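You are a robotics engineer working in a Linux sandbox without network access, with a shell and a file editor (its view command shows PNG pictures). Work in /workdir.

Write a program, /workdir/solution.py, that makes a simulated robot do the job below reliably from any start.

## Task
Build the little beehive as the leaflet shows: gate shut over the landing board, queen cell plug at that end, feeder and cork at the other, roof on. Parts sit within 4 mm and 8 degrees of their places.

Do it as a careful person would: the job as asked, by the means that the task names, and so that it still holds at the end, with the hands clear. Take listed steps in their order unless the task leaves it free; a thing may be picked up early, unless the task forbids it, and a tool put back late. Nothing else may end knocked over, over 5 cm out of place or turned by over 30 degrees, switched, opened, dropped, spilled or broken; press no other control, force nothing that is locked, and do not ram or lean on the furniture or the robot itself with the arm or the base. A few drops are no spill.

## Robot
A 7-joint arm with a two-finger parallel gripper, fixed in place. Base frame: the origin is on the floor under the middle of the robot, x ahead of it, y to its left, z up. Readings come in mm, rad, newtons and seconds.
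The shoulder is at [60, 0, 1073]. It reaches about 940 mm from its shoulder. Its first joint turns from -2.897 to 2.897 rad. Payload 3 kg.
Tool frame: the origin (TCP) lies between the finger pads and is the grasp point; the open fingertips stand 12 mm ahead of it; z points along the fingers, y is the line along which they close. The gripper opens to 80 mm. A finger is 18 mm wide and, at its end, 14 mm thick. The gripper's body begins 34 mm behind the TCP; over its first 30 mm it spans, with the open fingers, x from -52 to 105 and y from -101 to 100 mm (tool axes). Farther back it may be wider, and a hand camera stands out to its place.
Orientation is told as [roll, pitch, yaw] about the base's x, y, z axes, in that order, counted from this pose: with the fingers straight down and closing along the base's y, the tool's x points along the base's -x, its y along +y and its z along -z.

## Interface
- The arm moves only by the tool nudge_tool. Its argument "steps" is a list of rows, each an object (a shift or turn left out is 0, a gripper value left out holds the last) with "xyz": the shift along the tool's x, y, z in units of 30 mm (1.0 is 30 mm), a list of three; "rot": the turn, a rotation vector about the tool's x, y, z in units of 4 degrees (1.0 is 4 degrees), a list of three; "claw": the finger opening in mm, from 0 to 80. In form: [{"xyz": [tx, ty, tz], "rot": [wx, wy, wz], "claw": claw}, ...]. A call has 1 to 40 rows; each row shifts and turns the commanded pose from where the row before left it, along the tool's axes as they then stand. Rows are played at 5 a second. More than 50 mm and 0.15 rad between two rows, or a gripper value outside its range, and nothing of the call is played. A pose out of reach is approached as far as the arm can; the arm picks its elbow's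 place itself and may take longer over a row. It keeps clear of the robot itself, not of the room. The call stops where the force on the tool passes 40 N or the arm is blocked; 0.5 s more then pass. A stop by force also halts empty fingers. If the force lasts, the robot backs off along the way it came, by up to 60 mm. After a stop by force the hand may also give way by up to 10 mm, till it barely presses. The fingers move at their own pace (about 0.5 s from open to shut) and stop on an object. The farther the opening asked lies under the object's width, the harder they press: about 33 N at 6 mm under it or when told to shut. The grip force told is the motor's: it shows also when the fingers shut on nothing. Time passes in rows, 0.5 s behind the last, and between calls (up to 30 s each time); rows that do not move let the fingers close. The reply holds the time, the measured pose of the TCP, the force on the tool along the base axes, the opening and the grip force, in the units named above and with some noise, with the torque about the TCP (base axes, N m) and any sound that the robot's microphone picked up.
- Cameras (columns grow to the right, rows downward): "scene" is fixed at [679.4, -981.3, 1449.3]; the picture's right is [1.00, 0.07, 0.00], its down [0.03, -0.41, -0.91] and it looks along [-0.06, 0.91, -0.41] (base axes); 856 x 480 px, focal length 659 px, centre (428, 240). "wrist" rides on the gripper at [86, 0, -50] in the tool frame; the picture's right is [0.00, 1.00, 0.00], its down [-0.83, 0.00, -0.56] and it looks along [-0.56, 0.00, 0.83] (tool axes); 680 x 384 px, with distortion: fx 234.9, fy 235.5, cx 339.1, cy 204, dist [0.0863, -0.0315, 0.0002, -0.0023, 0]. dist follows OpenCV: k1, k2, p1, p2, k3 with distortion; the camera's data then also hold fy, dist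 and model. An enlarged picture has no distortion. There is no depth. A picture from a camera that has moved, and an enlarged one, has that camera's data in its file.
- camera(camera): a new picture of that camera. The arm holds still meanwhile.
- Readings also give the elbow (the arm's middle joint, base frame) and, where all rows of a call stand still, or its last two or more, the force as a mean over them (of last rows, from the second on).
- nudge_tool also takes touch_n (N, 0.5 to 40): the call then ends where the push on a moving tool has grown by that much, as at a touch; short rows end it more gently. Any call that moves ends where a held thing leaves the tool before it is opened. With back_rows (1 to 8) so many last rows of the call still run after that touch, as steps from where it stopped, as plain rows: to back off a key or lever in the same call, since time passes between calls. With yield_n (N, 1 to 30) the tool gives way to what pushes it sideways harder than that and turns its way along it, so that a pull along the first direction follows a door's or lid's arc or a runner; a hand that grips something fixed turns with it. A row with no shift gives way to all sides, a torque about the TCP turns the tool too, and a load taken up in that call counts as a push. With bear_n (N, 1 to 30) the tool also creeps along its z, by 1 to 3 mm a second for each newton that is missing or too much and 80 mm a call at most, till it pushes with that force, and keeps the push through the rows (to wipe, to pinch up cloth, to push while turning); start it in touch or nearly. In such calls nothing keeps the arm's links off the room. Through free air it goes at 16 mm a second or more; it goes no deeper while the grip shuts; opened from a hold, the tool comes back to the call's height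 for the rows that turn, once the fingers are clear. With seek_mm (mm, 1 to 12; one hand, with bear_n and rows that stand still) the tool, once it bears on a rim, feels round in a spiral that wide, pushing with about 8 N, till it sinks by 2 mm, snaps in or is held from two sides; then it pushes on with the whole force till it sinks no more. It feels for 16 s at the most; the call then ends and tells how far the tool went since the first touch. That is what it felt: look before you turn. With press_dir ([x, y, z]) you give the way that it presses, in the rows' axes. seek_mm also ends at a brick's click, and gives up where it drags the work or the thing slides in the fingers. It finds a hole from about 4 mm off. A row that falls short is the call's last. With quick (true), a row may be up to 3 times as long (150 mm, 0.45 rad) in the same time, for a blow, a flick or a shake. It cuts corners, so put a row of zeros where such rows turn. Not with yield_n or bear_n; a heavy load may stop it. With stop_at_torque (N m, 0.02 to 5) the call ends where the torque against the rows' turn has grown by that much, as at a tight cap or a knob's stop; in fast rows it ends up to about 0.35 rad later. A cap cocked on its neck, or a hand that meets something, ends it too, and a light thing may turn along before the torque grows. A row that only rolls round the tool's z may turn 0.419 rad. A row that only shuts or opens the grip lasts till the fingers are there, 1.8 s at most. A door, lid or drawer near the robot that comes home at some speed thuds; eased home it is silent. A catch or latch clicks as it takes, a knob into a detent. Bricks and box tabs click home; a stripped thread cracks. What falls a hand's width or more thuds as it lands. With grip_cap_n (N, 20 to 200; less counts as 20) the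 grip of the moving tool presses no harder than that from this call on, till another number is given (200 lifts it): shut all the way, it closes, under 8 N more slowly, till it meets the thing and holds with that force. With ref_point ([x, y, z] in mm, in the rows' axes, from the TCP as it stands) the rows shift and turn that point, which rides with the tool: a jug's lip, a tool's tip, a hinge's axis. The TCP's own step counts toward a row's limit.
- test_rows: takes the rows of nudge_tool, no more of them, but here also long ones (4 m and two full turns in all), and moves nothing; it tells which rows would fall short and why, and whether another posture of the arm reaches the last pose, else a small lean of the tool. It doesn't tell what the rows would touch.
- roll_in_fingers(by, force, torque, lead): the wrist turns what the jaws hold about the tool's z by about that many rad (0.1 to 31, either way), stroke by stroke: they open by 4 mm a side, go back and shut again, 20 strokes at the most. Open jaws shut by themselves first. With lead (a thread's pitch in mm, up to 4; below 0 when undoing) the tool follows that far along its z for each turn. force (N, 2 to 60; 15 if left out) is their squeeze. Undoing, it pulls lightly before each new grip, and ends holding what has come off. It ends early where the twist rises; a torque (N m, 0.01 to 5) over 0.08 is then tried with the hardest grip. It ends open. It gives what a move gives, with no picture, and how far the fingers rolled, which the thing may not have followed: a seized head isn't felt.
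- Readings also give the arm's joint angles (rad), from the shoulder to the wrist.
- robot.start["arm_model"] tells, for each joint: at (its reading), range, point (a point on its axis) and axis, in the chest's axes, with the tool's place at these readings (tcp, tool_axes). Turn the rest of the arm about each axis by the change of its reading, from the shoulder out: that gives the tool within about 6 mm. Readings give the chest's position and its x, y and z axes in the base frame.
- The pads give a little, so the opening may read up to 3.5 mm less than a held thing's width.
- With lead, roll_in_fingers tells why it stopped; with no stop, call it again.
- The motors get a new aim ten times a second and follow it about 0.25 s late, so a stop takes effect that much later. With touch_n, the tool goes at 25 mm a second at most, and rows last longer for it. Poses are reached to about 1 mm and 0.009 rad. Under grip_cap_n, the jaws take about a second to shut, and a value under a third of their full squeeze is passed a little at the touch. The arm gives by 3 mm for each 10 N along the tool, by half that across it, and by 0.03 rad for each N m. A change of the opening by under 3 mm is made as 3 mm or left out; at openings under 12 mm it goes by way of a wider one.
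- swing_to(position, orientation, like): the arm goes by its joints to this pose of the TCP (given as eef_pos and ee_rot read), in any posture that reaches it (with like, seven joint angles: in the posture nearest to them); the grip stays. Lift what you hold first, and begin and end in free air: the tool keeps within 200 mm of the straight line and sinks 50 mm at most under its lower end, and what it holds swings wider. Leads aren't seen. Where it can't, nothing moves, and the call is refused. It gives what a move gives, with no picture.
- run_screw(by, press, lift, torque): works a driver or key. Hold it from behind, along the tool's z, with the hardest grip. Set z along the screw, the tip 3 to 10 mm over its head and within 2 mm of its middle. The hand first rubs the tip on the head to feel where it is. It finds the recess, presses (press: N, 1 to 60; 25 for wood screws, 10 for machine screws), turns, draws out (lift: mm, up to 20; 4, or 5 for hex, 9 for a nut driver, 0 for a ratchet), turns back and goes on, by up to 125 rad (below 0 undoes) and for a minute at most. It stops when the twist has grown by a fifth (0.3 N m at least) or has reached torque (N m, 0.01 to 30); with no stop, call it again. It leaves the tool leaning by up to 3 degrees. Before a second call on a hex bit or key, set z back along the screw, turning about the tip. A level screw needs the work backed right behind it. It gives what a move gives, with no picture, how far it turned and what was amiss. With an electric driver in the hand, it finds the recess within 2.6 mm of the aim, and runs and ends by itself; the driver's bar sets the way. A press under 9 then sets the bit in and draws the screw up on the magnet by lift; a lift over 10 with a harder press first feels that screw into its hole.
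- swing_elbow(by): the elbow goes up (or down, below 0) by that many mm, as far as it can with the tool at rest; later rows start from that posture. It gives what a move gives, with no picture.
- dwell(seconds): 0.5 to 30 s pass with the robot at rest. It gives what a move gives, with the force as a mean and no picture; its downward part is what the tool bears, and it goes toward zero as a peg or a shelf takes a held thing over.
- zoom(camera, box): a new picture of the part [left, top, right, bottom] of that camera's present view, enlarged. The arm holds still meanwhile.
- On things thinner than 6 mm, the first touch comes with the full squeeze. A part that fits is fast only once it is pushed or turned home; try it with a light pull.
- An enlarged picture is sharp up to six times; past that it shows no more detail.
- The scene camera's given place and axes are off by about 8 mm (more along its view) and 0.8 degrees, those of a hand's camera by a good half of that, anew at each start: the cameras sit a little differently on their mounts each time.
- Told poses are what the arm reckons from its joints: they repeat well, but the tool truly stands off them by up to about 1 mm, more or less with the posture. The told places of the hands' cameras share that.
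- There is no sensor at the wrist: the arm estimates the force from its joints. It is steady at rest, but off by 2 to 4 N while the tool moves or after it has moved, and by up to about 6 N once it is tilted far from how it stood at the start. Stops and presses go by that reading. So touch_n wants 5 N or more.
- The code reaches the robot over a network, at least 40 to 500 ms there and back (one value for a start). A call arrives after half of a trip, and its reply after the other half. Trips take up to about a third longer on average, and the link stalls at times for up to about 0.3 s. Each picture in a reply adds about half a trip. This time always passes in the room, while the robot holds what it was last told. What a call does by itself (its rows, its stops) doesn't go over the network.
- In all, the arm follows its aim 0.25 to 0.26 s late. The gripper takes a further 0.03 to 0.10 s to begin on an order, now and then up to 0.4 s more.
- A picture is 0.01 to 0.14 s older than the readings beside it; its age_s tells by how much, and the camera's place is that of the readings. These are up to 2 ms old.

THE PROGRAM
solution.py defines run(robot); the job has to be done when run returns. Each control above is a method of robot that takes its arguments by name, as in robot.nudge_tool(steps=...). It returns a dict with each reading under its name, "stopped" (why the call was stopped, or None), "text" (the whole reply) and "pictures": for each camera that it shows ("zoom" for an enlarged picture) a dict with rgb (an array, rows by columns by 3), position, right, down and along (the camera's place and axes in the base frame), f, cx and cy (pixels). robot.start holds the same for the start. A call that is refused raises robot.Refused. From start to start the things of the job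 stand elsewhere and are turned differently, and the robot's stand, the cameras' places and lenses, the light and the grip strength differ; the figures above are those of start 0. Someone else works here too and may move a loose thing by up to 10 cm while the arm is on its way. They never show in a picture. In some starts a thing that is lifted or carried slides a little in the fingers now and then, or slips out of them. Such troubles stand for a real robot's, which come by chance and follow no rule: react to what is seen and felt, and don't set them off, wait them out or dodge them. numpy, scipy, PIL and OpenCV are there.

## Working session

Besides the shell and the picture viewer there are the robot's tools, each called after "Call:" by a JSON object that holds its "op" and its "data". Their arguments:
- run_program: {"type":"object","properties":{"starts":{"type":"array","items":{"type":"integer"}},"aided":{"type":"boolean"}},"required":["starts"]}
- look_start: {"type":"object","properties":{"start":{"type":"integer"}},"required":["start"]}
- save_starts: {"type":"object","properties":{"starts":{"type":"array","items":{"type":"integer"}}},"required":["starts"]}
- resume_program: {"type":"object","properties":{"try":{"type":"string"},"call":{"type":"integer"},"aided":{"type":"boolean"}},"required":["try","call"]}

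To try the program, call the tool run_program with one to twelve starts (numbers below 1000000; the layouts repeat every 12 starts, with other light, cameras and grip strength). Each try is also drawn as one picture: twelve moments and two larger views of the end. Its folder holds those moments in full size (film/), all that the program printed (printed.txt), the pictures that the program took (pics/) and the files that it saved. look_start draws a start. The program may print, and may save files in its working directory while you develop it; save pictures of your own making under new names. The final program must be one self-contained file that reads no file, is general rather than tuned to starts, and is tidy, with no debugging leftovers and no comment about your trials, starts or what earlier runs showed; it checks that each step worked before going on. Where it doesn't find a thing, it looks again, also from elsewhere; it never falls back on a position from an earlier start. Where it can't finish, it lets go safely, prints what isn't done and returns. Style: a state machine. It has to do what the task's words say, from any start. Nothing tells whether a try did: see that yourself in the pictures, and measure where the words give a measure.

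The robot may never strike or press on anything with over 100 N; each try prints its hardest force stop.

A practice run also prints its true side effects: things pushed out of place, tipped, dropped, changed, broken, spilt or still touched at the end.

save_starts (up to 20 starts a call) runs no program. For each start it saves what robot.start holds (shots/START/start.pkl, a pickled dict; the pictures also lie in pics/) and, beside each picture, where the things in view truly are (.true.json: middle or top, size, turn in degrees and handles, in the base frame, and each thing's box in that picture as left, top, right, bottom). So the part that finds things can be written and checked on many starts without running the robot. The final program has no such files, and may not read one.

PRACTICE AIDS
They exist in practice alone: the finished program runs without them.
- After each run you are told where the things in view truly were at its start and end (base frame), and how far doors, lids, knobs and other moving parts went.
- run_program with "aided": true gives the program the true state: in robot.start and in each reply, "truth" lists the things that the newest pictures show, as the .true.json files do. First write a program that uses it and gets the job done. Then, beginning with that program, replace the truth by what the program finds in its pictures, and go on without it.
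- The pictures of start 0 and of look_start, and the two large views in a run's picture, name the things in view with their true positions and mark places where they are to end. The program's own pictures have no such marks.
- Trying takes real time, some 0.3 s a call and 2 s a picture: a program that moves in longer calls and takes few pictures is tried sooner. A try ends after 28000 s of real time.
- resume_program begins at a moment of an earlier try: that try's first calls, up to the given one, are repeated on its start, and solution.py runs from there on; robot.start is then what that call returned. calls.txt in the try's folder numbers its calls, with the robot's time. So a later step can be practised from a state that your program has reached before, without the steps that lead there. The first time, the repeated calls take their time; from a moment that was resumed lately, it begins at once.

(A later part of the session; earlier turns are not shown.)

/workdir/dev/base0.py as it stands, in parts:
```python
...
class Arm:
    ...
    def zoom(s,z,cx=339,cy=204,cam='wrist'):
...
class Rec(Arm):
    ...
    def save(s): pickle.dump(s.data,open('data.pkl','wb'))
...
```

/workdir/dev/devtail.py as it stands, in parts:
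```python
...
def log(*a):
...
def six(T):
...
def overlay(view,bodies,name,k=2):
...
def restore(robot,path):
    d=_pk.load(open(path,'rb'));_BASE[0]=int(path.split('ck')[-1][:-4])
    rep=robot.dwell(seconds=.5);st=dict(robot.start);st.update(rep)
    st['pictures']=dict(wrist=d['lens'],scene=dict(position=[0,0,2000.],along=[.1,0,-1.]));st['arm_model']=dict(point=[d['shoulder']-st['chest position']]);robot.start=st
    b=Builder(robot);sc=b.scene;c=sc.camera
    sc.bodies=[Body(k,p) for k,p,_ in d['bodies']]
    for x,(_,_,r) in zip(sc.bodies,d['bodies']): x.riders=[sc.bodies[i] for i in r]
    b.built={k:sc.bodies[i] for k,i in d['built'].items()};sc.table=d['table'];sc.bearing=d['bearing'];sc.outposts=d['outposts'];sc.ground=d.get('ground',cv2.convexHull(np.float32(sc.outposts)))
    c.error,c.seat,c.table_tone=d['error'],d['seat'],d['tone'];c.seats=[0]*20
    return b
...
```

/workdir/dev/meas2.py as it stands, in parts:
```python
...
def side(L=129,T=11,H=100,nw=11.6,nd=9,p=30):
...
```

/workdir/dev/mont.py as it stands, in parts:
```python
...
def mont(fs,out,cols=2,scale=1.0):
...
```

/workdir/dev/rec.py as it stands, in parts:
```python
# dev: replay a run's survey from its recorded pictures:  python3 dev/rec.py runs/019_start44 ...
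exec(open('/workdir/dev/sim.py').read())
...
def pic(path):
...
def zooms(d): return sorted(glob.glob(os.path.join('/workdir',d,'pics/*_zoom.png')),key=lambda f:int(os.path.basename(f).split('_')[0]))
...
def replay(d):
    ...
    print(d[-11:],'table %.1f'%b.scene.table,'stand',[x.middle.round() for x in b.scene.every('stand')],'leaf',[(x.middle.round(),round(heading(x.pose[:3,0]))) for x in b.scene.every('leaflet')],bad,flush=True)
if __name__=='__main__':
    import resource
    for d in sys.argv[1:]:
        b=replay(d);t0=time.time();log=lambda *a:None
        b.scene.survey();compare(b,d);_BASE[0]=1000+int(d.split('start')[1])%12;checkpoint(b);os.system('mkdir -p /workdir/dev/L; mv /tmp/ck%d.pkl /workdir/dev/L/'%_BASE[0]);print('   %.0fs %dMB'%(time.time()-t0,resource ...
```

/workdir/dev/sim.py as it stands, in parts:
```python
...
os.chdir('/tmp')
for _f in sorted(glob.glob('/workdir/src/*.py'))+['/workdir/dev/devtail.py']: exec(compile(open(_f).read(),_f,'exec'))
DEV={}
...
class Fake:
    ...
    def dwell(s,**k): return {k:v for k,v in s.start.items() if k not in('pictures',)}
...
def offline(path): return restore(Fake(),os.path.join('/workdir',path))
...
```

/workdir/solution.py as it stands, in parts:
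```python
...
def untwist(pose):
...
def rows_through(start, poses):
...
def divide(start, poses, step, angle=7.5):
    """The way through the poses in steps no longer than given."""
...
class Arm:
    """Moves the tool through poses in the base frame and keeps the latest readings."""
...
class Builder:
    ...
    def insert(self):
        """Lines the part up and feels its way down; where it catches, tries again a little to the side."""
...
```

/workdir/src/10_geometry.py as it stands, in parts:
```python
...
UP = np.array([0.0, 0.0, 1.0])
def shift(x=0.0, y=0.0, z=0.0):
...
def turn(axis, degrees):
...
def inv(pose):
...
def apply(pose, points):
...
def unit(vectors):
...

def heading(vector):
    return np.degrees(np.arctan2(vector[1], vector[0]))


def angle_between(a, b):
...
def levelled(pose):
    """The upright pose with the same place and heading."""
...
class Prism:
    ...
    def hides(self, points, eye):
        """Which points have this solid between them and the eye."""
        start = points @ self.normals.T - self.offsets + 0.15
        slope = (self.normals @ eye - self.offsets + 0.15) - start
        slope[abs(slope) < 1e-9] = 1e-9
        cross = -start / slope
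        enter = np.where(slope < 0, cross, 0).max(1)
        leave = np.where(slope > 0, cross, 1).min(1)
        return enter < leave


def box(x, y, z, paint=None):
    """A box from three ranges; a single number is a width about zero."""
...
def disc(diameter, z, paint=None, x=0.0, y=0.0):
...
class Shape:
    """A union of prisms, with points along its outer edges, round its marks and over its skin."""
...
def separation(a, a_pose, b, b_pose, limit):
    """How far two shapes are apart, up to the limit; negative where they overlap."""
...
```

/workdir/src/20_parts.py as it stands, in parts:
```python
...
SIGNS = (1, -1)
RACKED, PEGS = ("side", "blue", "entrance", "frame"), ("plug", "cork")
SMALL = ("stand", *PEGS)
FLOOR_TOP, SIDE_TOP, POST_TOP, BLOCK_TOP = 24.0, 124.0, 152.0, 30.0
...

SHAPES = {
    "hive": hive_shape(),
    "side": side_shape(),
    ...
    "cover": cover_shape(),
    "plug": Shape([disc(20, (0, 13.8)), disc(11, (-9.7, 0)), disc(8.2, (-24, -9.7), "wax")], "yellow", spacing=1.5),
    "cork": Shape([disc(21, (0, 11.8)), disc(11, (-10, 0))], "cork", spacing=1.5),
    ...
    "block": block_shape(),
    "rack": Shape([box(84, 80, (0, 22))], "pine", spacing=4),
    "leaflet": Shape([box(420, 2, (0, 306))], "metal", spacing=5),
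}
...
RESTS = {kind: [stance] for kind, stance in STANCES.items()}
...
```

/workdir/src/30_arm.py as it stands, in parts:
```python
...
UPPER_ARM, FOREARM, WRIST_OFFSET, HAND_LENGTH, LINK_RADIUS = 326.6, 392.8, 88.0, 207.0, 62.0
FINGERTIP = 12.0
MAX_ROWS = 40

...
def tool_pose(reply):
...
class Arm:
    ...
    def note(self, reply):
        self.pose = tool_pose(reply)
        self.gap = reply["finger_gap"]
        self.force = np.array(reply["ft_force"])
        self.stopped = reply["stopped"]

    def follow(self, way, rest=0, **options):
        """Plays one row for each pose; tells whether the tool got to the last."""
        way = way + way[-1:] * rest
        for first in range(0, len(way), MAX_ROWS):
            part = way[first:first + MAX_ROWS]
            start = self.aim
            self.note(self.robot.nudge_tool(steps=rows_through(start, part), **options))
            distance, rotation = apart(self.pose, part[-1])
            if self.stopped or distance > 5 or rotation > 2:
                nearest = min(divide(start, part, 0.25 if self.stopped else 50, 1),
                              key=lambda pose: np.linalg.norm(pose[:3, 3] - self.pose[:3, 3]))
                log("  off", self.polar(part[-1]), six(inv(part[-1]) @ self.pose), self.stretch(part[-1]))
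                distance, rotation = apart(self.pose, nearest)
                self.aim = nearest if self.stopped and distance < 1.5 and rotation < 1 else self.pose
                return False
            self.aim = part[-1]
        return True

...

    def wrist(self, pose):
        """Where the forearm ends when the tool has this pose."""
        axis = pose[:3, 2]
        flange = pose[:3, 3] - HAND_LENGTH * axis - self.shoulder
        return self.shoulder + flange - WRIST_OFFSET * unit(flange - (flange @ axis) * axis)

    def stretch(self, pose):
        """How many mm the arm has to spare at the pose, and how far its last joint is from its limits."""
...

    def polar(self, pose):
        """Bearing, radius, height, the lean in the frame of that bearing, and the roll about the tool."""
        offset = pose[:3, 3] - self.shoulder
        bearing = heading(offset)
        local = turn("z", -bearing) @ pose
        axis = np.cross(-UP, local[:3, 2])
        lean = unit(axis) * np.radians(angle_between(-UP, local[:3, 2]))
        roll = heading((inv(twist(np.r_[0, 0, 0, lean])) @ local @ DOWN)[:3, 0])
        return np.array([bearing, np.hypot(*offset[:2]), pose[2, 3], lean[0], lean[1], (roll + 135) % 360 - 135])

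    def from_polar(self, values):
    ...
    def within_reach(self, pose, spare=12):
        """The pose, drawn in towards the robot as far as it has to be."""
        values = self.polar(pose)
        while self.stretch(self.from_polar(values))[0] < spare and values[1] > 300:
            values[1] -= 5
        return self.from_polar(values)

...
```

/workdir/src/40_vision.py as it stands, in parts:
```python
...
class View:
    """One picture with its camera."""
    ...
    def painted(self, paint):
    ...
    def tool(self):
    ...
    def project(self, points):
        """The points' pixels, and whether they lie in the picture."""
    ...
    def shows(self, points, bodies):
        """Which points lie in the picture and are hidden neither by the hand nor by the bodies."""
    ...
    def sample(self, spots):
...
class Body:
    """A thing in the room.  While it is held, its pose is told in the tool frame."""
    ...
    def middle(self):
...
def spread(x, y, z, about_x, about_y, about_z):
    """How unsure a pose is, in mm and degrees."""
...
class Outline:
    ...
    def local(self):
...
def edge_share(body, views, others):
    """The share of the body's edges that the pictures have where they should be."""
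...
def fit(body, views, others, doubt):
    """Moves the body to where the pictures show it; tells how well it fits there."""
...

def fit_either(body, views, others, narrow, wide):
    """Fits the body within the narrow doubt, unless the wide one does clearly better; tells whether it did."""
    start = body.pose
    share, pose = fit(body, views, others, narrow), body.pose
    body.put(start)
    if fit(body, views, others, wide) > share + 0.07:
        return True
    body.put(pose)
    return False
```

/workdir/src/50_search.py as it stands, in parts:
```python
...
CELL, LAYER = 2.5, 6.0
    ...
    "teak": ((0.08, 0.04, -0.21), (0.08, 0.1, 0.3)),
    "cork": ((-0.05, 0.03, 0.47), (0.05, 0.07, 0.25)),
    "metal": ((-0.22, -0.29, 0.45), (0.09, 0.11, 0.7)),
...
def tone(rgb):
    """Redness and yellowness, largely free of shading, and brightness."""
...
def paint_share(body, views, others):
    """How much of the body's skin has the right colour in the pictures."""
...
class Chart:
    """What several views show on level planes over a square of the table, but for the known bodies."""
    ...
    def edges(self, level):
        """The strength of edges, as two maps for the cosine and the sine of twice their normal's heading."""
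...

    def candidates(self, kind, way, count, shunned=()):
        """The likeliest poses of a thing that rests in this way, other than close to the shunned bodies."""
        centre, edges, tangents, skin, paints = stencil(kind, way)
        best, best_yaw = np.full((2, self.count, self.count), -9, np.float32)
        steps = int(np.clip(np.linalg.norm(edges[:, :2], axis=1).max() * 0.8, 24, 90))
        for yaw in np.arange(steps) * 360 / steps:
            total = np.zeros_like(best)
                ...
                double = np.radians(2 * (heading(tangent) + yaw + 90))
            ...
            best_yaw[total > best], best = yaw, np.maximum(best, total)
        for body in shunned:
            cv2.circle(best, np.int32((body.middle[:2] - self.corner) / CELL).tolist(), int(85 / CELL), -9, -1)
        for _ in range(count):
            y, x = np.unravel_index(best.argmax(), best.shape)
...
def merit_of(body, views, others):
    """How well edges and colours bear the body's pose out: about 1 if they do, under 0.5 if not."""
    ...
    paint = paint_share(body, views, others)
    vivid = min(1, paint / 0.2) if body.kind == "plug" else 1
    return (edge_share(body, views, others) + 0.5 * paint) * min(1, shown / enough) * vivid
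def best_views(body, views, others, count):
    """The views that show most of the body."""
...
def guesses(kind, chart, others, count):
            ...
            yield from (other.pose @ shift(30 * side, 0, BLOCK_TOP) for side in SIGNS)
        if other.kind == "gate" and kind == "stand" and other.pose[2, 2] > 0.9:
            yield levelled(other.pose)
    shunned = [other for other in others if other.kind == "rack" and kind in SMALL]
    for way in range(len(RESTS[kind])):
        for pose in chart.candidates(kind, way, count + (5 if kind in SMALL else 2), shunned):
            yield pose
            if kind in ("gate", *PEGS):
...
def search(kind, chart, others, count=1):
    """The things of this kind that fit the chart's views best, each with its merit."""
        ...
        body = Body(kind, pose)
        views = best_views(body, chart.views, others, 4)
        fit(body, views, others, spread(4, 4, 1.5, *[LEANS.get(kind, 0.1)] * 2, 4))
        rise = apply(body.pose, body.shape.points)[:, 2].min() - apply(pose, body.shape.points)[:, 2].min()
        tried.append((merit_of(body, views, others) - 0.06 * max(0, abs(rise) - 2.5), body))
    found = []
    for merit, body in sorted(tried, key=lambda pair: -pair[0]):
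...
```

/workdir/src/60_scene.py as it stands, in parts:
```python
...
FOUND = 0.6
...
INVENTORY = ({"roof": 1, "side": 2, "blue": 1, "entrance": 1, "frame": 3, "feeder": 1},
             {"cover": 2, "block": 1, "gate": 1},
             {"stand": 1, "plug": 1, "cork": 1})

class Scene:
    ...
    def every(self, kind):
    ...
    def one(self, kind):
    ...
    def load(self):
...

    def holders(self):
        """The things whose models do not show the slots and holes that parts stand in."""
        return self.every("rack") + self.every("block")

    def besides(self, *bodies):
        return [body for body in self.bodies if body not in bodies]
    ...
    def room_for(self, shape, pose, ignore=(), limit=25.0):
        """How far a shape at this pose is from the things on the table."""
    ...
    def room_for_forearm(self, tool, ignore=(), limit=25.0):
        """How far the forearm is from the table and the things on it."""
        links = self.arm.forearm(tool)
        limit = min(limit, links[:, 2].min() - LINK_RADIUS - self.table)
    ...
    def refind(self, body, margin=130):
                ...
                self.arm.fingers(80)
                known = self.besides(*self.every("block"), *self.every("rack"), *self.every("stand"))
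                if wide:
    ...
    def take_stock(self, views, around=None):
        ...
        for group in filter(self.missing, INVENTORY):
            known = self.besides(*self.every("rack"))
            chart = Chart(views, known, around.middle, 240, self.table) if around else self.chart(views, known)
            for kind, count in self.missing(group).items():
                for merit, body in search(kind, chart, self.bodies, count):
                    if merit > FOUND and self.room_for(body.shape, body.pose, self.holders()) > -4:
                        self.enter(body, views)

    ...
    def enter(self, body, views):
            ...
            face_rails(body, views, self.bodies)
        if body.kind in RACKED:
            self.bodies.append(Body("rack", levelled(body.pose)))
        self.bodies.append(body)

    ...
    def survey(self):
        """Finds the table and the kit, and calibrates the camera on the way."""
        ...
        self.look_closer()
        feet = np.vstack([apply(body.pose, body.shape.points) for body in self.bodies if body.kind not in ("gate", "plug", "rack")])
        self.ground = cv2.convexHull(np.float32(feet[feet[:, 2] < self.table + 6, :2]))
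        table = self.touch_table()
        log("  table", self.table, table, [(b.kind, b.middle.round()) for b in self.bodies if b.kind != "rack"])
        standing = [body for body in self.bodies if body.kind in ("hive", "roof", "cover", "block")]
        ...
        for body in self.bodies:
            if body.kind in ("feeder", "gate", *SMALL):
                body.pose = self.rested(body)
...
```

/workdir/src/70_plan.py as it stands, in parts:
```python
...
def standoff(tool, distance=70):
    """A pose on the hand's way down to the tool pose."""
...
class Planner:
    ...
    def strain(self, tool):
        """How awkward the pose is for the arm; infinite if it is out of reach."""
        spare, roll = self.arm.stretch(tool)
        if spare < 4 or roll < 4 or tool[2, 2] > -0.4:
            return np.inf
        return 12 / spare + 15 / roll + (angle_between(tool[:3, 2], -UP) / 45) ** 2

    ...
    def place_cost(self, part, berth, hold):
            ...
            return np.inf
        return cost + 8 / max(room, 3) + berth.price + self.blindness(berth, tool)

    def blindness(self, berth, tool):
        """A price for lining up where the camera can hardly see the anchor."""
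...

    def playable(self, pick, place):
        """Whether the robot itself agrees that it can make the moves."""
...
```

```bash
cd /workdir; python3 - <<'E'
import sys; sys.path.insert(0,'dev'); from ed import sub
sub('20_','''    "rack": Shape([box(84, 80, (0, 22))], "pine", spacing=4),
''','''    "wall rack": rack_shape(109, (-18.4, -6.5, 6.5, 63.3, 76.3, 133.2, 146.6, 214, 245, 256.4)),
    "frame rack": rack_shape(99, (-152, -140.4, -118.8, -73, -56.9, -8.1, 8.1, 56.9, 73.3, 84.7)),
''')
sub('20_','''SHAPES = {
''','''def rack_shape(width, ends):
    return Shape([box(width, ends[k:k + 2], (0, 18)) for k in range(0, len(ends), 2)], "pine", spacing=4)


SHAPES = {
''')
sub('20_','''RACKED, PEGS = ("side", "blue", "entrance", "frame"), ("plug", "cork")
''','''RACKS = {"wall rack": {"blue": (0,), "side": (69.8, 139.9)}, "frame rack": {"frame": (-65, 0, 65)}}
RACKED, PEGS = ("side", "blue", "entrance", "frame"), ("plug", "cork")
''')
sub('50_','''        if other.kind == "gate" and kind == "stand" and other.pose[2, 2] > 0.9:
            yield levelled(other.pose)
    shunned = [other for other in others if other.kind == "rack" and kind in SMALL]
    for way in range(len(RESTS[kind])):
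        for pose in chart.candidates(kind, way, count + (5 if kind in SMALL else 2), shunned):
''','''        if {other.kind, kind} == {"gate", "stand"} and other.pose[2, 2] > 0.9:
            yield from (levelled(other.pose) @ turn("z", yaw) for yaw in (0, 180))
        for slot, yaw in itertools.product(RACKS.get(kind, {}).get(other.kind, ()), (0, 180)):
            yield levelled(other.pose) @ turn("z", yaw) @ shift(y=-slot)
    for way in range(0 if kind in RACKS else len(RESTS[kind])):
        for pose in chart.candidates(kind, way, count + (5 if kind in SMALL else 2)):
''')
sub('50_','''    def candidates(self, kind, way, count, shunned=()):
        """The likeliest poses of a thing that rests in this way, other than close to the shunned bodies."""''','''    def candidates(self, kind, way, count):
        """The likeliest poses of a thing that rests in this way."""''')
sub('50_','''        for body in shunned:
            cv2.circle(best, np.int32((body.middle[:2] - self.corner) / CELL).tolist(), int(85 / CELL), -9, -1)
''','')
sub('50_','''        views = best_views(body, chart.views, others, 4)
        fit(body''','''        views = best_views(body, chart.views, others, 4)
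        if not views:
            continue
        fit(body''')
sub('50_','''        tried.append((merit_of(body, views, others) - 0.06 * max(0, abs(rise) - 2.5), body))
''','''        if all(separation(body.shape, body.pose, other.shape, other.pose, 0) > -4 for other in others if other.kind != "block"):
            tried.append((merit_of(body, views, others) - 0.06 * max(0, abs(rise) - 2.5), body))
''')
sub('60_','''             {"cover": 2, "block": 1, "gate": 1},
             {"stand": 1, "plug": 1, "cork": 1})''','''             {"wall rack": 1, "frame rack": 1, "cover": 2, "block": 1},
             {"stand": 1, "gate": 1, "plug": 1, "cork": 1})''')
sub('60_','''    def holders(self):
        """The things whose models do not show the slots and holes that parts stand in."""
        return self.every("rack") + self.every("block")

''','')
sub('60_','''known = self.besides(*self.every("block"), *self.every("rack"), *self.every("stand"))''','''known = self.besides(*self.every("block"), *self.every("stand"))''')
sub('60_','''            known = self.besides(*self.every("rack"))
            chart = Chart(views, known, around.middle, 240, self.table) if around else self.chart(views, known)
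''','''            chart = Chart(views, self.bodies, around.middle, 240, self.table) if around else self.chart(views, self.bodies)
''')
sub('60_','''                    if merit > FOUND and self.room_for(body.shape, body.pose, self.holders()) > -4:
''','''                    log("  found", kind, round(merit, 2), body.middle.round())
                    if merit > FOUND:
''')
sub('60_','''        if body.kind in RACKED:
            self.bodies.append(Body("rack", levelled(body.pose)))
''','')
sub('60_','''if body.kind not in ("gate", "plug", "rack")])''','''if body.kind not in ("gate", "plug")])''')
sub('60_','''[(b.kind, b.middle.round()) for b in self.bodies if b.kind != "rack"])''','''[(b.kind, b.middle.round()) for b in self.bodies])''')
sub('60_','''            if body.kind in ("feeder", "gate", *SMALL):''','''            if body.kind in ("feeder", "gate", *SMALL, *RACKS):''')
s=open('dev/devtail.py').read()
s=s.replace("sc.bodies=[Body(k,p) for k,p,_ in d['bodies']]","sc.bodies=[Body(k if k!='rack' else 'cork',p if k!='rack' else shift(z=-999)) for k,p,_ in d['bodies']]")
s=s.replace("    c.error,c.seat,c.table_tone=","    sc.bodies=[x for x in sc.bodies if x.pose[2,3]>0]\n    c.error,c.seat,c.table_tone=")
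open('dev/devtail.py','w').write(s)
s=open('dev/rec.py').read()
s=s.replace("log=lambda *a:None","FO=[];log=lambda *a:FO.append('%s %.2f'%a[1:3]) if a[0]=='  found' and (a[2]<.9 or a[1] in('gate','stand','plug','cork')) else None").replace("print('   %.0fs %dMB'%(","print('  ',*FO,'   %.0fs %dMB'%(")
open('dev/rec.py','w').write(s)
E
(python3 dev/rec.py runs/020_start{48,49,50,51,52,53} > /tmp/a.txt 2>&1 &  python3 dev/rec.py runs/020_start{54,55,56,57,58,59} > /tmp/b.txt 2>&1; wait); cat /tmp/a.txt /tmp/b.txt | cut -c1-260
```

```text
020_start48 table 740.0 stand [] leaf [(array([774., 588., 878.]), -50)] []
   frame 0.89 frame 0.88 stand 0.52 gate 1.14 plug 0.69 cork 0.97    60s 297MB
020_start49 table 740.0 stand [array([488., 219., 751.])] leaf [(array([703., 663., 878.]), -41)] []
   frame 0.89 feeder 0.89 wall rack 0.88 stand 0.89 gate 1.20 plug 0.73 cork 1.03    58s 302MB
020_start50 table 740.0 stand [array([487., 220., 751.])] leaf [(array([610., 634., 877.]), -55)] []
   frame 0.81 frame 0.77 frame 0.75 cover 0.87 stand 0.93 gate 1.13 plug 0.69 cork 0.81    58s 302MB
020_start51 table 740.0 stand [array([594., 114., 751.])] leaf [(array([803., 535., 878.]), -43)] []
   frame 0.83 frame 0.80 feeder 0.81 wall rack 0.83 cover 0.84 block 0.89 stand 0.83 gate 1.06 plug 0.69 cork 0.87    60s 304MB
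020_start52 table 740.0 stand [array([558., 149., 751.])] leaf [(array([751., 556., 872.]), -56)] [('gate', array([362., 282., -32.]), 88, 2, -10)]
   frame 0.89 frame 0.88 stand 0.74 gate 0.83 plug 0.73 cork 0.93    59s 305MB
020_start53 table 740.0 stand [array([524., 183., 751.])] leaf [(array([671., 589., 871.]), -43)] [('queen cell plug', 'missing')]
   frame 0.84 frame 0.80 frame 0.71 frame rack 0.80 cover 0.84 cover 0.82 block 0.83 stand 0.83 gate 0.89 plug 0.16 cork 0.90    56s 305MB
020_start54 table 740.0 stand [array([559., 220., 751.])] leaf [(array([871., 546., 877.]), -50)] []
   stand 0.94 gate 1.11 plug 0.79 cork 0.94    59s 292MB
020_start55 table 740.0 stand [array([593., 112., 751.])] leaf [(array([756., 534., 880.]), -30)] []
   frame 0.84 block 0.89 stand 0.91 gate 1.11 plug 0.80 cork 0.98    61s 297MB
020_start56 table 740.0 stand [array([594., 112., 751.])] leaf [(array([842., 523., 878.]), -45)] []
   stand 0.99 gate 1.13 plug 0.72 cork 1.11    58s 303MB
020_start57 table 740.0 stand [array([ 499., -190.,  751.])] leaf [(array([936.,  61., 875.]), -79)] []
   frame 0.87 stand 0.92 gate 1.10 plug 0.72 cork 1.09    59s 303MB
020_start58 table 740.0 stand [array([629., 149., 751.])] leaf [(array([870., 536., 878.]), -48)] []
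   frame 0.87 frame 0.86 feeder 0.86 block 0.86 stand 0.80 gate 1.20 plug 0.69 cork 0.94    59s 305MB
020_start59 table 740.0 stand [array([524., 253., 751.])] leaf [(array([735., 676., 876.]), -48)] []
   stand 0.96 gate 1.05 plug 0.83 cork 0.98    60s 306MB
```

```bash
cd /workdir; cat > /tmp/r3.py <<'E'
exec(open('/workdir/dev/rec.py').read().split("if __name__")[0])
log=lambda *a:None
d='runs/020_start52';b=replay(d);sc=b.scene;views=sc.survey()
st=sc.one('stand');g=sc.one('gate');lf=sc.one('leaflet')
print('leaf',merit_of(lf,best_views(lf,views,[],4),sc.bodies),six(lf.pose))
for yaw in(0,180):
    B=Body('gate',st.pose@turn('z',yaw));o=sc.besides(g);V=best_views(B,views,o,4);fit(B,V,o,spread(4,4,1.5,3,3,4));print(merit_of(B,V,o),edge_share(B,V,o),six(inv(st.pose)@B.pose))
_N[0]=1;overlay(best_views(lf,views,[],1)[0],sc.bodies,'a',1)
_N[0]=2;overlay(V[0],sc.bodies+[B],'a',1)
d='runs/020_start53';b=replay(d);sc=b.scene;views=sc.survey()
T=json.load(open(glob.glob(f'/workdir/shots/5/pics/*scene.true.json')[0]))['things'];t=[t for t in T if 'plug' in t['name']][0];print(t)
P=Body('plug',shift(*t['centre']));V=best_views(P,views,sc.bodies,4)
for k,v in enumerate(V):
    u=v.project(np.array([t['centre']]))[0][0].astype(int);im=np.clip(v.image,0,255).astype('u1')[max(0,u[1]-50):u[1]+50,max(0,u[0]-70):u[0]+70]
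    _Im.fromarray(cv2.resize(im,None,fx=3,fy=3,interpolation=cv2.INTER_CUBIC)).save('/tmp/p%d.jpg'%k);print(tone(v.image[u[1],u[0]])-sc.camera.table_tone,v.image[u[1],u[0]])
mont(['/tmp/v001_a.jpg','/tmp/v002_a.jpg']+['/tmp/p%d.jpg'%k for k in range(len(V))],2,1)
E
cat dev/mont.py | head -5; python3 /tmp/r3.py
```

```text
import sys
from PIL import Image, ImageDraw
def mont(fs,out,cols=2,scale=1.0):
    ims=[Image.open(f).convert('RGB') if isinstance(f,str) else Image.fromarray(f) for f in fs]
    if scale!=1: ims=[i.resize((int(i.width*scale),int(i.height*scale)),Image.LANCZOS) for i in ims]
leaf 1.1006333529093233 [684.63 507.86 743.03 -30.35  14.71 -54.43]
0.7369786160271723 0.6739073427599032 [-0.4   1.04 -0.42  2.69  0.61 -0.25]
0.5358673550735836 0.47832157766331485 [ -0.87   1.55  -0.85   1.1   -4.67 179.47]
{'name': 'queen cell plug', 'centre': [575.0, 85.0, 750.0], 'size': [20.0, 20.0, 42.0], 'yaw': -136.0, 'tilt': 90, 'foot_top_z': [740.0, 760.0], 'box': [299, 378, 316, 402]}
[0.02 0.81 0.53] [226.1  178.61  52.57]
[0.02 0.67 0.49] [209.85 164.4   55.34]
[0.02 0.8  0.48] [215.88 168.6   49.67]
[0.03 1.01 0.39] [214.83 165.16  38.12]Traceback (most recent call last):
    format = EXTENSION[ext]
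             ~~~~~~~~~^^^^^
KeyError: ''

The above exception was the direct cause of the following exception:

Traceback (most recent call last):
  File "/tmp/r3.py", line 16, in <module>
    mont(['/tmp/v001_a.jpg','/tmp/v002_a.jpg']+['/tmp/p%d.jpg'%k for k in range(len(V))],2,1)
    ~~~~^^^^^^^^^^^^^^^^^^^^^^^^^^^^^^^^^^^^^^^^^^^^^^^^^^^^^^^^^^^^^^^^^^^^^^^^^^^^^^^^^^^^^
  File "/workdir/dev/mont.py", line 11, in mont
    W.save(out)
    ~~~~~~^^^^^
ValueError: unknown file extension: 
```

```bash
cd /workdir; python3 dev/mont.py 2 1 /tmp/v001_a.jpg /tmp/v002_a.jpg /tmp/p0.jpg /tmp/p1.jpg
```

```text
(no output)
```

View /tmp/m.png

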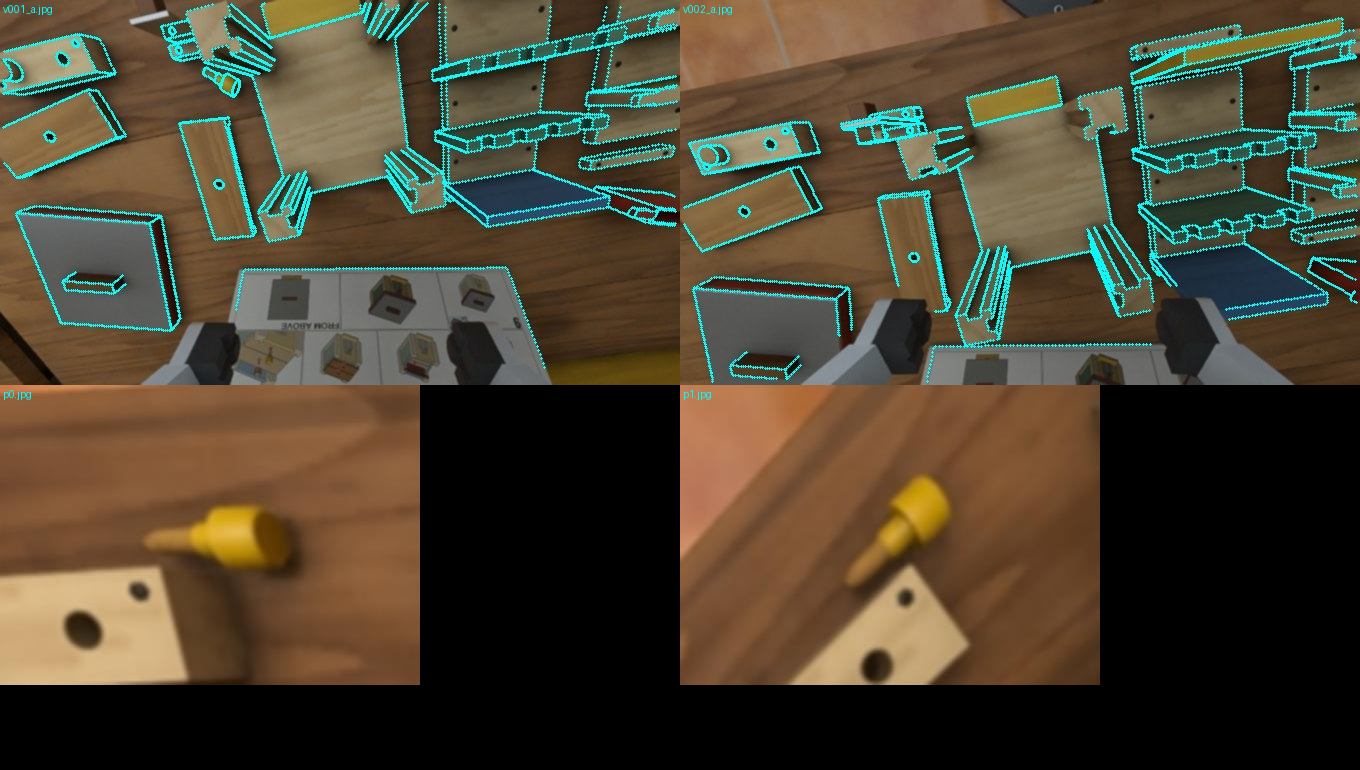

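```bash
cd /workdir; cat > /tmp/r3.py <<'E'
exec(open('/workdir/dev/rec.py').read().split("if __name__")[0])
log=lambda *a:None
d='runs/020_start53';b=replay(d);sc=b.scene;views=sc.survey()
ch=sc.chart(views,sc.bodies)
for p in ch.candidates('plug',0,10):
    B=Body('plug',p);V=best_views(B,views,sc.bodies,4);m0=B.middle.round()
    if V: fit(B,V,sc.bodies,spread(4,4,1.5,.3,.3,4));print(m0,B.middle.round(),round(heading(B.pose[:3,2])),'%.2f %.2f'%(merit_of(B,V,sc.bodies),paint_share(B,V,sc.bodies)))
    else: print(m0)
im=np.hstack([ch.painted(2,'yellow'),ch.painted(2,'table'),np.hypot(*ch.edges(2))]);_Im.fromarray((np.clip(im,0,1)*255).astype('u1')).save('/tmp/m.png');print(ch.corner)
E
python3 /tmp/r3.py
```

```text
[561.  81. 750.] [566.  80. 749.] 45 0.16 0.13
[578.  99. 750.] [583.  98. 750.] -132 0.12 0.09
[573.  86. 750.] [575.  86. 749.] 135 0.61 0.20
[566. 104. 750.] [571. 105. 749.] -114 0.13 0.10
[556.  94. 750.] [558.  93. 751.] 2 0.12 0.12
[288. 546. 750.] [292. 541. 749.] -125 0.01 0.01
[811. 926. 750.] [809. 926. 749.] -134 0.33 0.39
[798. 939. 750.] [806. 941. 752.] -133 0.34 0.47
[271. 531. 750.] [265. 540. 748.] 45 0.00 0.01
[558. 301. 750.] [560. 300. 749.] -135 0.01 0.01
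[ 35.6  -83.92]
```

View /tmp/m.png

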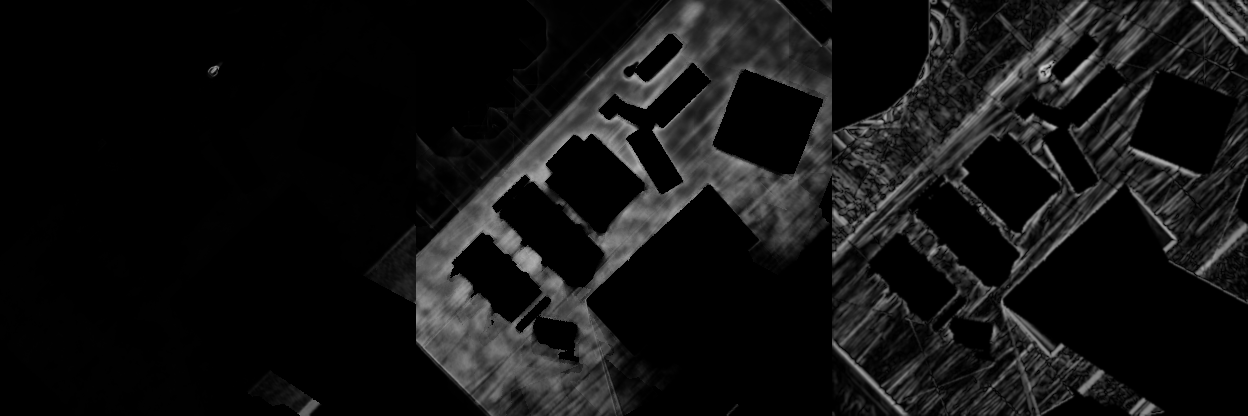

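```bash
cd /workdir; cat > /tmp/r4.py <<'E'
exec(open('/workdir/dev/rec.py').read().split("if __name__")[0])
log=lambda *a:None
for s in range(48,60):
    d='runs/020_start%d'%s;b=offline('dev/L/ck%d.pkl'%(1000+s%12));sc=b.scene
    V=[View(pic(z),sc.camera,80) for z in zooms(d)[:13]]
    out=[]
    for kind in('plug','cork'):
        B=sc.one(kind)
        if not B: continue
        R={}
        for view in best_views(B,V,sc.besides(B),4):
            pts,n=apply(B.pose,B.shape.skin),B.shape.normals@B.pose[:3,:3].T
            seen=(unit(view.pose[:3,3]-pts)*n).sum(1)>.25;seen[seen]=view.shows(pts[seen],sc.bodies)
            t=tone(view.sample(view.project(pts[seen])[0][None])[0])-sc.camera.table_tone;t[:,2]+=.5*(1-n[seen,2])
            for p in set(B.shape.paints): R.setdefault(p,[]).append(t[B.shape.paints[seen]==p])
        for p in sorted(R): a=np.vstack(R[p]);out.append('%s %s %s'%(p,np.median(a,0),a.std(0)))
    print(s,*out)
E
python3 /tmp/r4.py
```

```text
48 wax [0.02 0.27 0.22] [0.02 0.1  0.18] yellow [-0.04  1.09  0.11] [0.03 0.39 0.33] cork [0.01 0.05 0.43] [0.02 0.03 0.16]
49 wax [0.01 0.27 0.24] [0.01 0.08 0.14] yellow [-0.05  0.87  0.19] [0.02 0.34 0.24] cork [-0.01  0.02  0.46] [0.02 0.02 0.14]
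50 wax [0.07 0.3  0.13] [0.02 0.09 0.15] yellow [-0.    0.82  0.08] [0.06 0.28 0.27] cork [0.04 0.06 0.37] [0.03 0.03 0.12]
51 wax [0.05 0.32 0.33] [0.01 0.09 0.15] yellow [-0.02  1.06  0.22] [0.03 0.47 0.33] cork [0.01 0.03 0.56] [0.02 0.03 0.2 ]
52 wax [0.04 0.29 0.17] [0.01 0.1  0.05] yellow [-0.01  1.02  0.07] [0.02 0.34 0.33] cork [0.02 0.05 0.45] [0.02 0.03 0.16]
53 cork [0.04 0.05 0.48] [0.02 0.03 0.15]
54 wax [0.04 0.3  0.16] [0.02 0.11 0.17] yellow [-0.02  0.97  0.17] [0.03 0.4  0.25] cork [0.02 0.06 0.44] [0.02 0.03 0.18]
55 wax [0.05 0.3  0.23] [0.01 0.08 0.19] yellow [-0.03  0.8   0.26] [0.03 0.39 0.26] cork [0.02 0.04 0.39] [0.02 0.03 0.12]
56 wax [-0.    0.26  0.26] [0.02 0.07 0.11] yellow [-0.06  1.08  0.08] [0.03 0.46 0.33] cork [-0.02  0.01  0.53] [0.02 0.03 0.16]
57 wax [0.03 0.28 0.33] [0.01 0.1  0.14] yellow [-0.04  1.12  0.2 ] [0.03 0.4  0.28] cork [-0.    0.04  0.49] [0.01 0.03 0.13]
58 wax [0.02 0.29 0.29] [0.01 0.07 0.08] yellow [-0.06  0.74  0.26] [0.05 0.34 0.27] cork [-0.01  0.02  0.45] [0.03 0.04 0.15]
59 wax [0.04 0.28 0.18] [0.01 0.06 0.17] yellow [-0.03  0.84  0.17] [0.02 0.32 0.31] cork [0.01 0.03 0.42] [0.02 0.03 0.15]
```

```bash
cd /workdir; python3 - <<'E'
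import sys; sys.path.insert(0,'dev'); from ed import sub
sub('50_','''    "cork": ((-0.05, 0.03, 0.47), (0.05, 0.07, 0.25)),''','''    "cork": ((0.0, 0.04, 0.46), (0.05, 0.07, 0.3)),
    "amber": ((-0.03, 0.98, 0.17), (0.1, 0.4, 0.6)),
    "cell": ((0.03, 0.28, 0.23), (0.07, 0.14, 0.35)),''')
sub('20_','''disc(8.2, (-24, -9.7), "wax")], "yellow"''','''disc(8.2, (-24, -9.7), "cell")], "amber"''')
sub('50_','''        if all(separation(body.shape, body.pose, other.shape, other.pose, 0) > -4 for other in others if other.kind != "block"):
            tried.append((merit_of(body, views, others) - 0.06 * max(0, abs(rise) - 2.5), body))
''','''        gaps = {other: separation(body.shape, body.pose, other.shape, other.pose, 12) for other in others}
        if all(gap > -4 for other, gap in gaps.items() if other.kind != "block"):
            on_leaflet = any(gap < 12 for other, gap in gaps.items() if other.kind == "leaflet" and kind == "gate")
            tried.append((merit_of(body, views, others) - 0.06 * max(0, abs(rise) - 2.5) - 0.35 * on_leaflet, body))
''')
sub('50_','''vivid = min(1, paint / 0.2) if''','''vivid = min(1, paint / 0.3) if''')
sub('40_','''def fit_either(body, views, others, narrow, wide):
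    """Fits the body within the narrow doubt, unless the wide one does clearly better; tells whether it did."""''','''def fit_either(body, views, others, narrow, wide, margin=0.07):
    """Fits the body within the narrow doubt, unless the wide one does better by the margin; tells whether it did."""''')
sub('40_','share + 0.07:','share + margin:')
# arm
s=open('src/30_arm.py').read()
a=s.index('    def wrist(self, pose):');b=s.index('    def polar(self, pose):')
s=s[:a]+'''    def posture(self, pose):
        """The wrist and the elbow, seen from the shoulder, and the axes of the forearm and of the wrist's hinge."""
        axis = pose[:3, 2]
        flange = pose[:3, 3] - HAND_LENGTH * axis - self.shoulder
        hinge = unit(cross(UP, flange))
        for _ in range(3):
            wrist = flange - WRIST_OFFSET * unit(cross(axis, hinge))
            length, left = np.linalg.norm(wrist), unit(cross(UP, wrist))
            slope = np.arccos(min(1, (FOREARM ** 2 + length ** 2 - UPPER_ARM ** 2) / (2 * FOREARM * length)))
            link, forearm = ((np.cos(angle) * wrist + np.sin(angle) * cross(left, wrist)) / length
                             for angle in (slope, slope + FOREARM_SKEW))
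            hinge = cross(forearm, axis)
            hinge = unit(hinge + (0.1 + max(0, -hinge @ left)) * left)
        return wrist, wrist - FOREARM * link, forearm, hinge

    def leeway(self, pose):
        """How far the arm is, in mm or degrees, from being stretched, from being cramped and from its last joint's stops."""
        wrist, _, forearm, hinge = self.posture(pose)
        axis, left, length = pose[:3, 2], unit(cross(UP, wrist)), np.linalg.norm(wrist)
        bend = np.degrees(np.arctan2(cross(forearm, axis) @ left, forearm @ axis))
        cramp = min(length - CLOSEST_WRIST, bend + 18, 12 + 1.5 * max(bend, 0) - np.degrees(abs(np.arcsin(axis @ left))))
        roll = self.polar(pose)[5]
        roll += (np.degrees(np.arctan2(pose[:3, 0] @ -hinge, pose[:3, 1] @ hinge)) - roll + 180) % 360 - 180
        return UPPER_ARM + FOREARM - length, cramp, 164 - abs(roll - 45)

    def links(self, pose):
        """Points along the middle of the forearm and of the strut on its left side."""
        wrist, elbow, forearm, hinge = self.posture(pose)
        strut = wrist + STRUT_OFFSET * hinge
        return self.shoulder + np.vstack([np.linspace(wrist, elbow, 10), np.linspace(strut, strut - 150 * forearm, 5)])

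'''+s[b:]
s=s.replace('''FINGERTIP = 12.0
''','''FOREARM_SKEW, STRUT_OFFSET, CLOSEST_WRIST = 0.212, 70.0, 290.0
FINGERTIP = 12.0
''')
s=s.replace('''        """The pose, drawn in towards the robot as far as it has to be."""
        values = self.polar(pose)
        while self.stretch(self.from_polar(values))[0] < spare and values[1] > 300:
            values[1] -= 5
''','''        """The pose, moved towards the robot or away from it as far as it has to be."""
        values = self.polar(pose)
        while self.leeway(self.from_polar(values))[1] < 0 and values[1] < 700:
            values[1] += 10
        while self.leeway(self.from_polar(values))[0] < spare and values[1] > 300:
            values[1] -= 5
''')
s=s.replace("self.stretch(part[-1]))","np.round(self.leeway(part[-1])), self.joints)")
s=s.replace('''        self.stopped = reply["stopped"]
''','''        self.joints = np.array(reply["joint angles"])
        self.stopped = reply["stopped"]
''')
s=s.replace("axis = np.cross(-UP, local[:3, 2])","axis = cross(-UP, local[:3, 2])")
open('src/30_arm.py','w').write(s)
sub('10_','''def heading(vector):''','''def cross(a, b):
    return np.array([a[1] * b[2] - a[2] * b[1], a[2] * b[0] - a[0] * b[2], a[0] * b[1] - a[1] * b[0]])


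def heading(vector):''')
sub('10_','''        cross = -start / slope
        enter = np.where(slope < 0, cross, 0).max(1)
        leave = np.where(slope > 0, cross, 1).min(1)''','''        crossing = -start / slope
        enter = np.where(slope < 0, crossing, 0).max(1)
        leave = np.where(slope > 0, crossing, 1).min(1)''')
sub('60_','links = self.arm.forearm(tool)','links = self.arm.links(tool)')
sub('70_','''        spare, roll = self.arm.stretch(tool)
        if spare < 4 or roll < 4 or tool[2, 2] > -0.4:
            return np.inf
        return 12 / spare + 15 / roll + (angle_between(tool[:3, 2], -UP) / 45) ** 2''','''        spare, cramp, roll = self.arm.leeway(tool)
        if spare < 4 or cramp < 0 or roll < 4 or tool[2, 2] > -0.4:
            return np.inf
        return 12 / spare + 15 / (cramp + 4) + 15 / roll + (angle_between(tool[:3, 2], -UP) / 45) ** 2''')
s=open('src/70_plan.py').read()
a=s.index('    def blindness(');b=s.index('    def playable(')
s=s[:a]+s[b:]
s=s.replace(" + berth.price + self.blindness(berth, tool)"," + berth.price")
open('src/70_plan.py','w').write(s)
E
cat > /tmp/k.py <<'E'
exec(open('/workdir/dev/sim.py').read())
import re
b=offline('dev/L/ck1006.pkl');arm=b.arm
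def show(pos,rot,j=None):
    T=tool_pose(dict(eef_pos=pos,ee_rot=rot));w,e,f,h=arm.posture(T)
    print(arm.polar(T).round(1),'lee',np.round(arm.leeway(T)),'elbow',(e+arm.shoulder).round(),j)
for k in range(0,12,3):
    s=pickle.load(open('/workdir/shots/%d/start.pkl'%k,'rb'));show(s['eef_pos'],s['ee_rot'],(s['elbow'],s['joint angles']))
for f in sorted(glob.glob('/workdir/runs/020*/log.txt')):
    for l in [l for l in open(f) if 'text: time' in l][:1]:
        g=lambda k:eval(re.search(k+r': (\[.*?\])',l).group(1)) if re.search(k+r': (\[.*?\])',l) else None
        show(g('eef_pos'),g('ee_rot'),(g('elbow'),g('joint angles')))
b=offline(sorted(glob.glob('/workdir/runs/020_start54/ck1*.pkl'))[-1]);T=b.arm.from_polar([11.41,694.16,777.39,-.42,-.18,-66.52])
for d in(0,28,70): print(b.scene.room_for_forearm(standoff(T,d)))
t=time.time();[arm.leeway(T) for _ in range(1000)];print(time.time()-t)
E
python3 /tmp/k.py
```

```text
[  82.2  425.7 1115.4   -0.    -0.   -82.2] lee [300.  85.  37.] elbow [  53.  -48. 1396.] ([39.0, -44.8, 1396.0], [1.319, -0.405, 0.105, 2.374, 0.045, 1.171, 1.398])
[  27.1  369.2 1124.2    0.    -0.   -27.1] lee [338.  89.  92.] elbow [ -37.  -49. 1381.] ([-38.1, -47.9, 1380.7], [0.463, -0.595, 0.009, 2.505, 0.005, 1.23, 0.468])
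[  24.8  406.2 1094.4    0.     0.   -24.8] lee [327.  82.  94.] elbow [   2.  -27. 1393.] ([2.0, -26.1, 1393.0], [0.429, -0.452, 0.003, 2.47, 0.003, 1.124, 0.429])
[  37.1  406.3 1066.8   -0.    -0.   -37. ] lee [343.  78.  82.] elbow [  16.  -33. 1395.] ([14.8, -33.2, 1394.9], [0.641, -0.426, 0.007, 2.522, 0.003, 1.045, 0.644])
[ 46.8 452.7 974.8   0.2  -0.6 113. ] lee [455. -26.  39.] elbow [  70.   10. 1399.] ([246.2, -67.0, 1333.1], [-0.759, 0.681, 1.859, 2.597, 1.573, -0.574, -3.643])
[ 53.7 398.5 901.8  -0.5  -0.  -86.8] lee [385.  34. -11.] elbow [  88.   57. 1393.] ([-46.9, 117.0, 1358.0], [2.854, 0.471, -1.669, 2.702, -0.131, 0.592, 1.84])
[ 34.1 406.3 793.5   0.2  -0.5  25.5] lee [440. -13. 129.] elbow [ 202.  115. 1344.] ([292.0, -25.9, 1301.0], [-0.361, 0.597, 0.777, 2.859, 0.047, -0.569, -0.848])
[ 31.9 391.3 938.8  -0.4  -0.3 -56.6] lee [445. -16.  13.] elbow [  51.   -7. 1399.] ([-49.0, 112.9, 1358.9], [2.833, 0.564, -2.018, 2.894, -0.007, 0.312, 1.234])
[ 21.6 426.1 824.5   0.   -0.5   4.7] lee [444. -15. 157.] elbow [ 234.   46. 1345.] ([236.0, 44.0, 1345.0], [0.157, 0.335, 0.192, 2.857, -0.003, -0.574, -0.133])
25.0
25.0
25.0
0.19596004486083984
```

```bash
cd /workdir; ls runs/020_start54/film; grep -E "^(17[0-9]|18[0-9]) " runs/020_start54/calls.txt | tr '\n' ';'; python3 dev/mont.py 2 0.8 runs/020_start54/film/08* runs/020_start54/film/09* runs/020_start54/film/10* runs/020_start54/film/11*; W=200 ./lg 020_start54 | grep -A3 "route hold" | tail -18 | grep route
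```

```text
00_0s.png
01_20s.png
02_72s.png
03_85s.png
04_110s.png
05_135s.png
06_164s.png
07_200s.png
08_241s.png
09_268s.png
10_316s.png
11_354s.png
170 300.1 s nudge_tool;171 301.1 s nudge_tool;172 302.2 s nudge_tool;173 303.4 s nudge_tool;174 304.4 s nudge_tool;175 310.2 s nudge_tool;176 310.2 s zoom;177 314.2 s nudge_tool;178 314.2 s zoom;179 315.0 s test_rows;180 315.9 s nudge_tool;181 319.9 s nudge_tool;182 320.0 s zoom;183 321.1 s nudge_tool;184 321.2 s zoom;185 322.3 s nudge_tool;186 323.5 s nudge_tool;187 324.6 s nudge_tool;188 326.1 s nudge_tool;189 327.1 s nudge_tool;[155 529s]   route hold [  0.     2.    68.    67.44  67.44 -70.45] tool polar [ 38.18 478.21 760.53   0.12  -0.3    5.5 ] berth None [  9.9  702.3  775.56   0.24   0.11 114.69]
[179 566s]   route hold [  0.     0.66  93.09  96.85 -96.85  46.2 ] tool polar [ 11.67 693.26 778.47  -0.42  -0.14 -65.51] berth entrance [ 36.44 544.89 903.12  -0.22   0.86  14.15]
[201 602s]   route hold [  0.     7.18  20.    78.39  78.39 -62.91] tool polar [ 11.88 601.   774.4    0.17   0.16 -57.02] berth None [  6.44 723.65 770.22   0.     0.   118.14]
```

View /tmp/m.png

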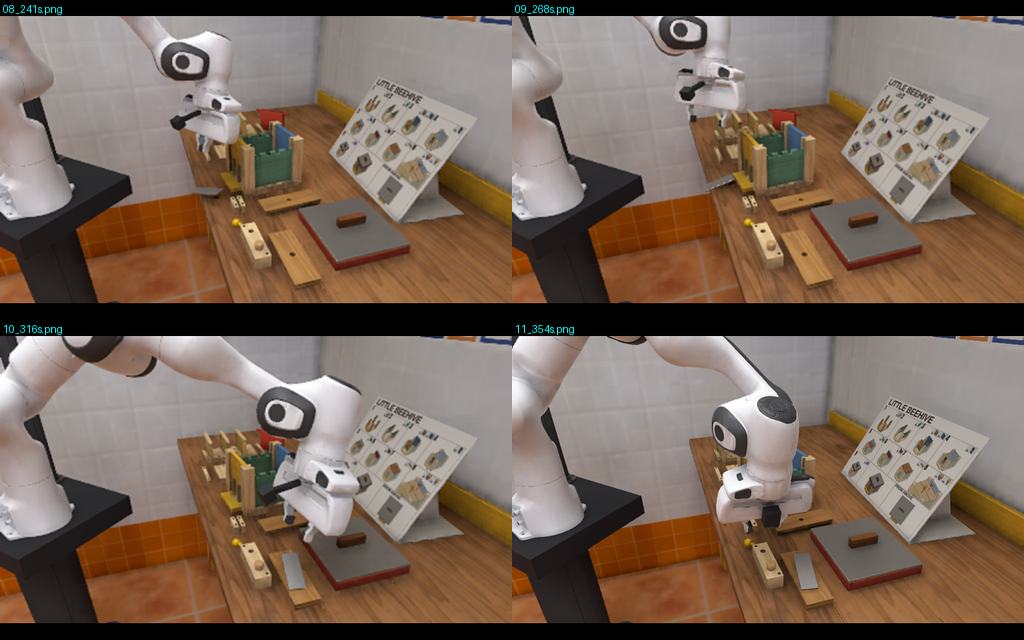

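```bash
cd /workdir; cp solution.py /tmp/sol_bak.py; cat src/10_*.py src/20_*.py src/30_*.py > solution.py; cat >> solution.py <<'E'
def log(*a): pass
def six(T): return untwist(T)
def run(robot):
    r=robot.dwell(seconds=.5);print(r['text'][:700])
    robot.camera(camera='scene')
    st=dict(robot.start);st.update(r);st['arm_model']=dict(point=[[60,0,0]])
    robot.start=st
    arm=Arm(robot);T=arm.from_polar([11.41,694.16,777.39,-.42,-.18,-66.52])
    way=divide(arm.aim,[T],5)
    r=robot.nudge_tool(steps=rows_through(arm.aim,way),touch_n=8);print(r['text'][:900])
    robot.zoom(camera='scene',box=[200,60,760,400])
    robot.camera(camera='wrist')
E
```

```text
(no output)
```

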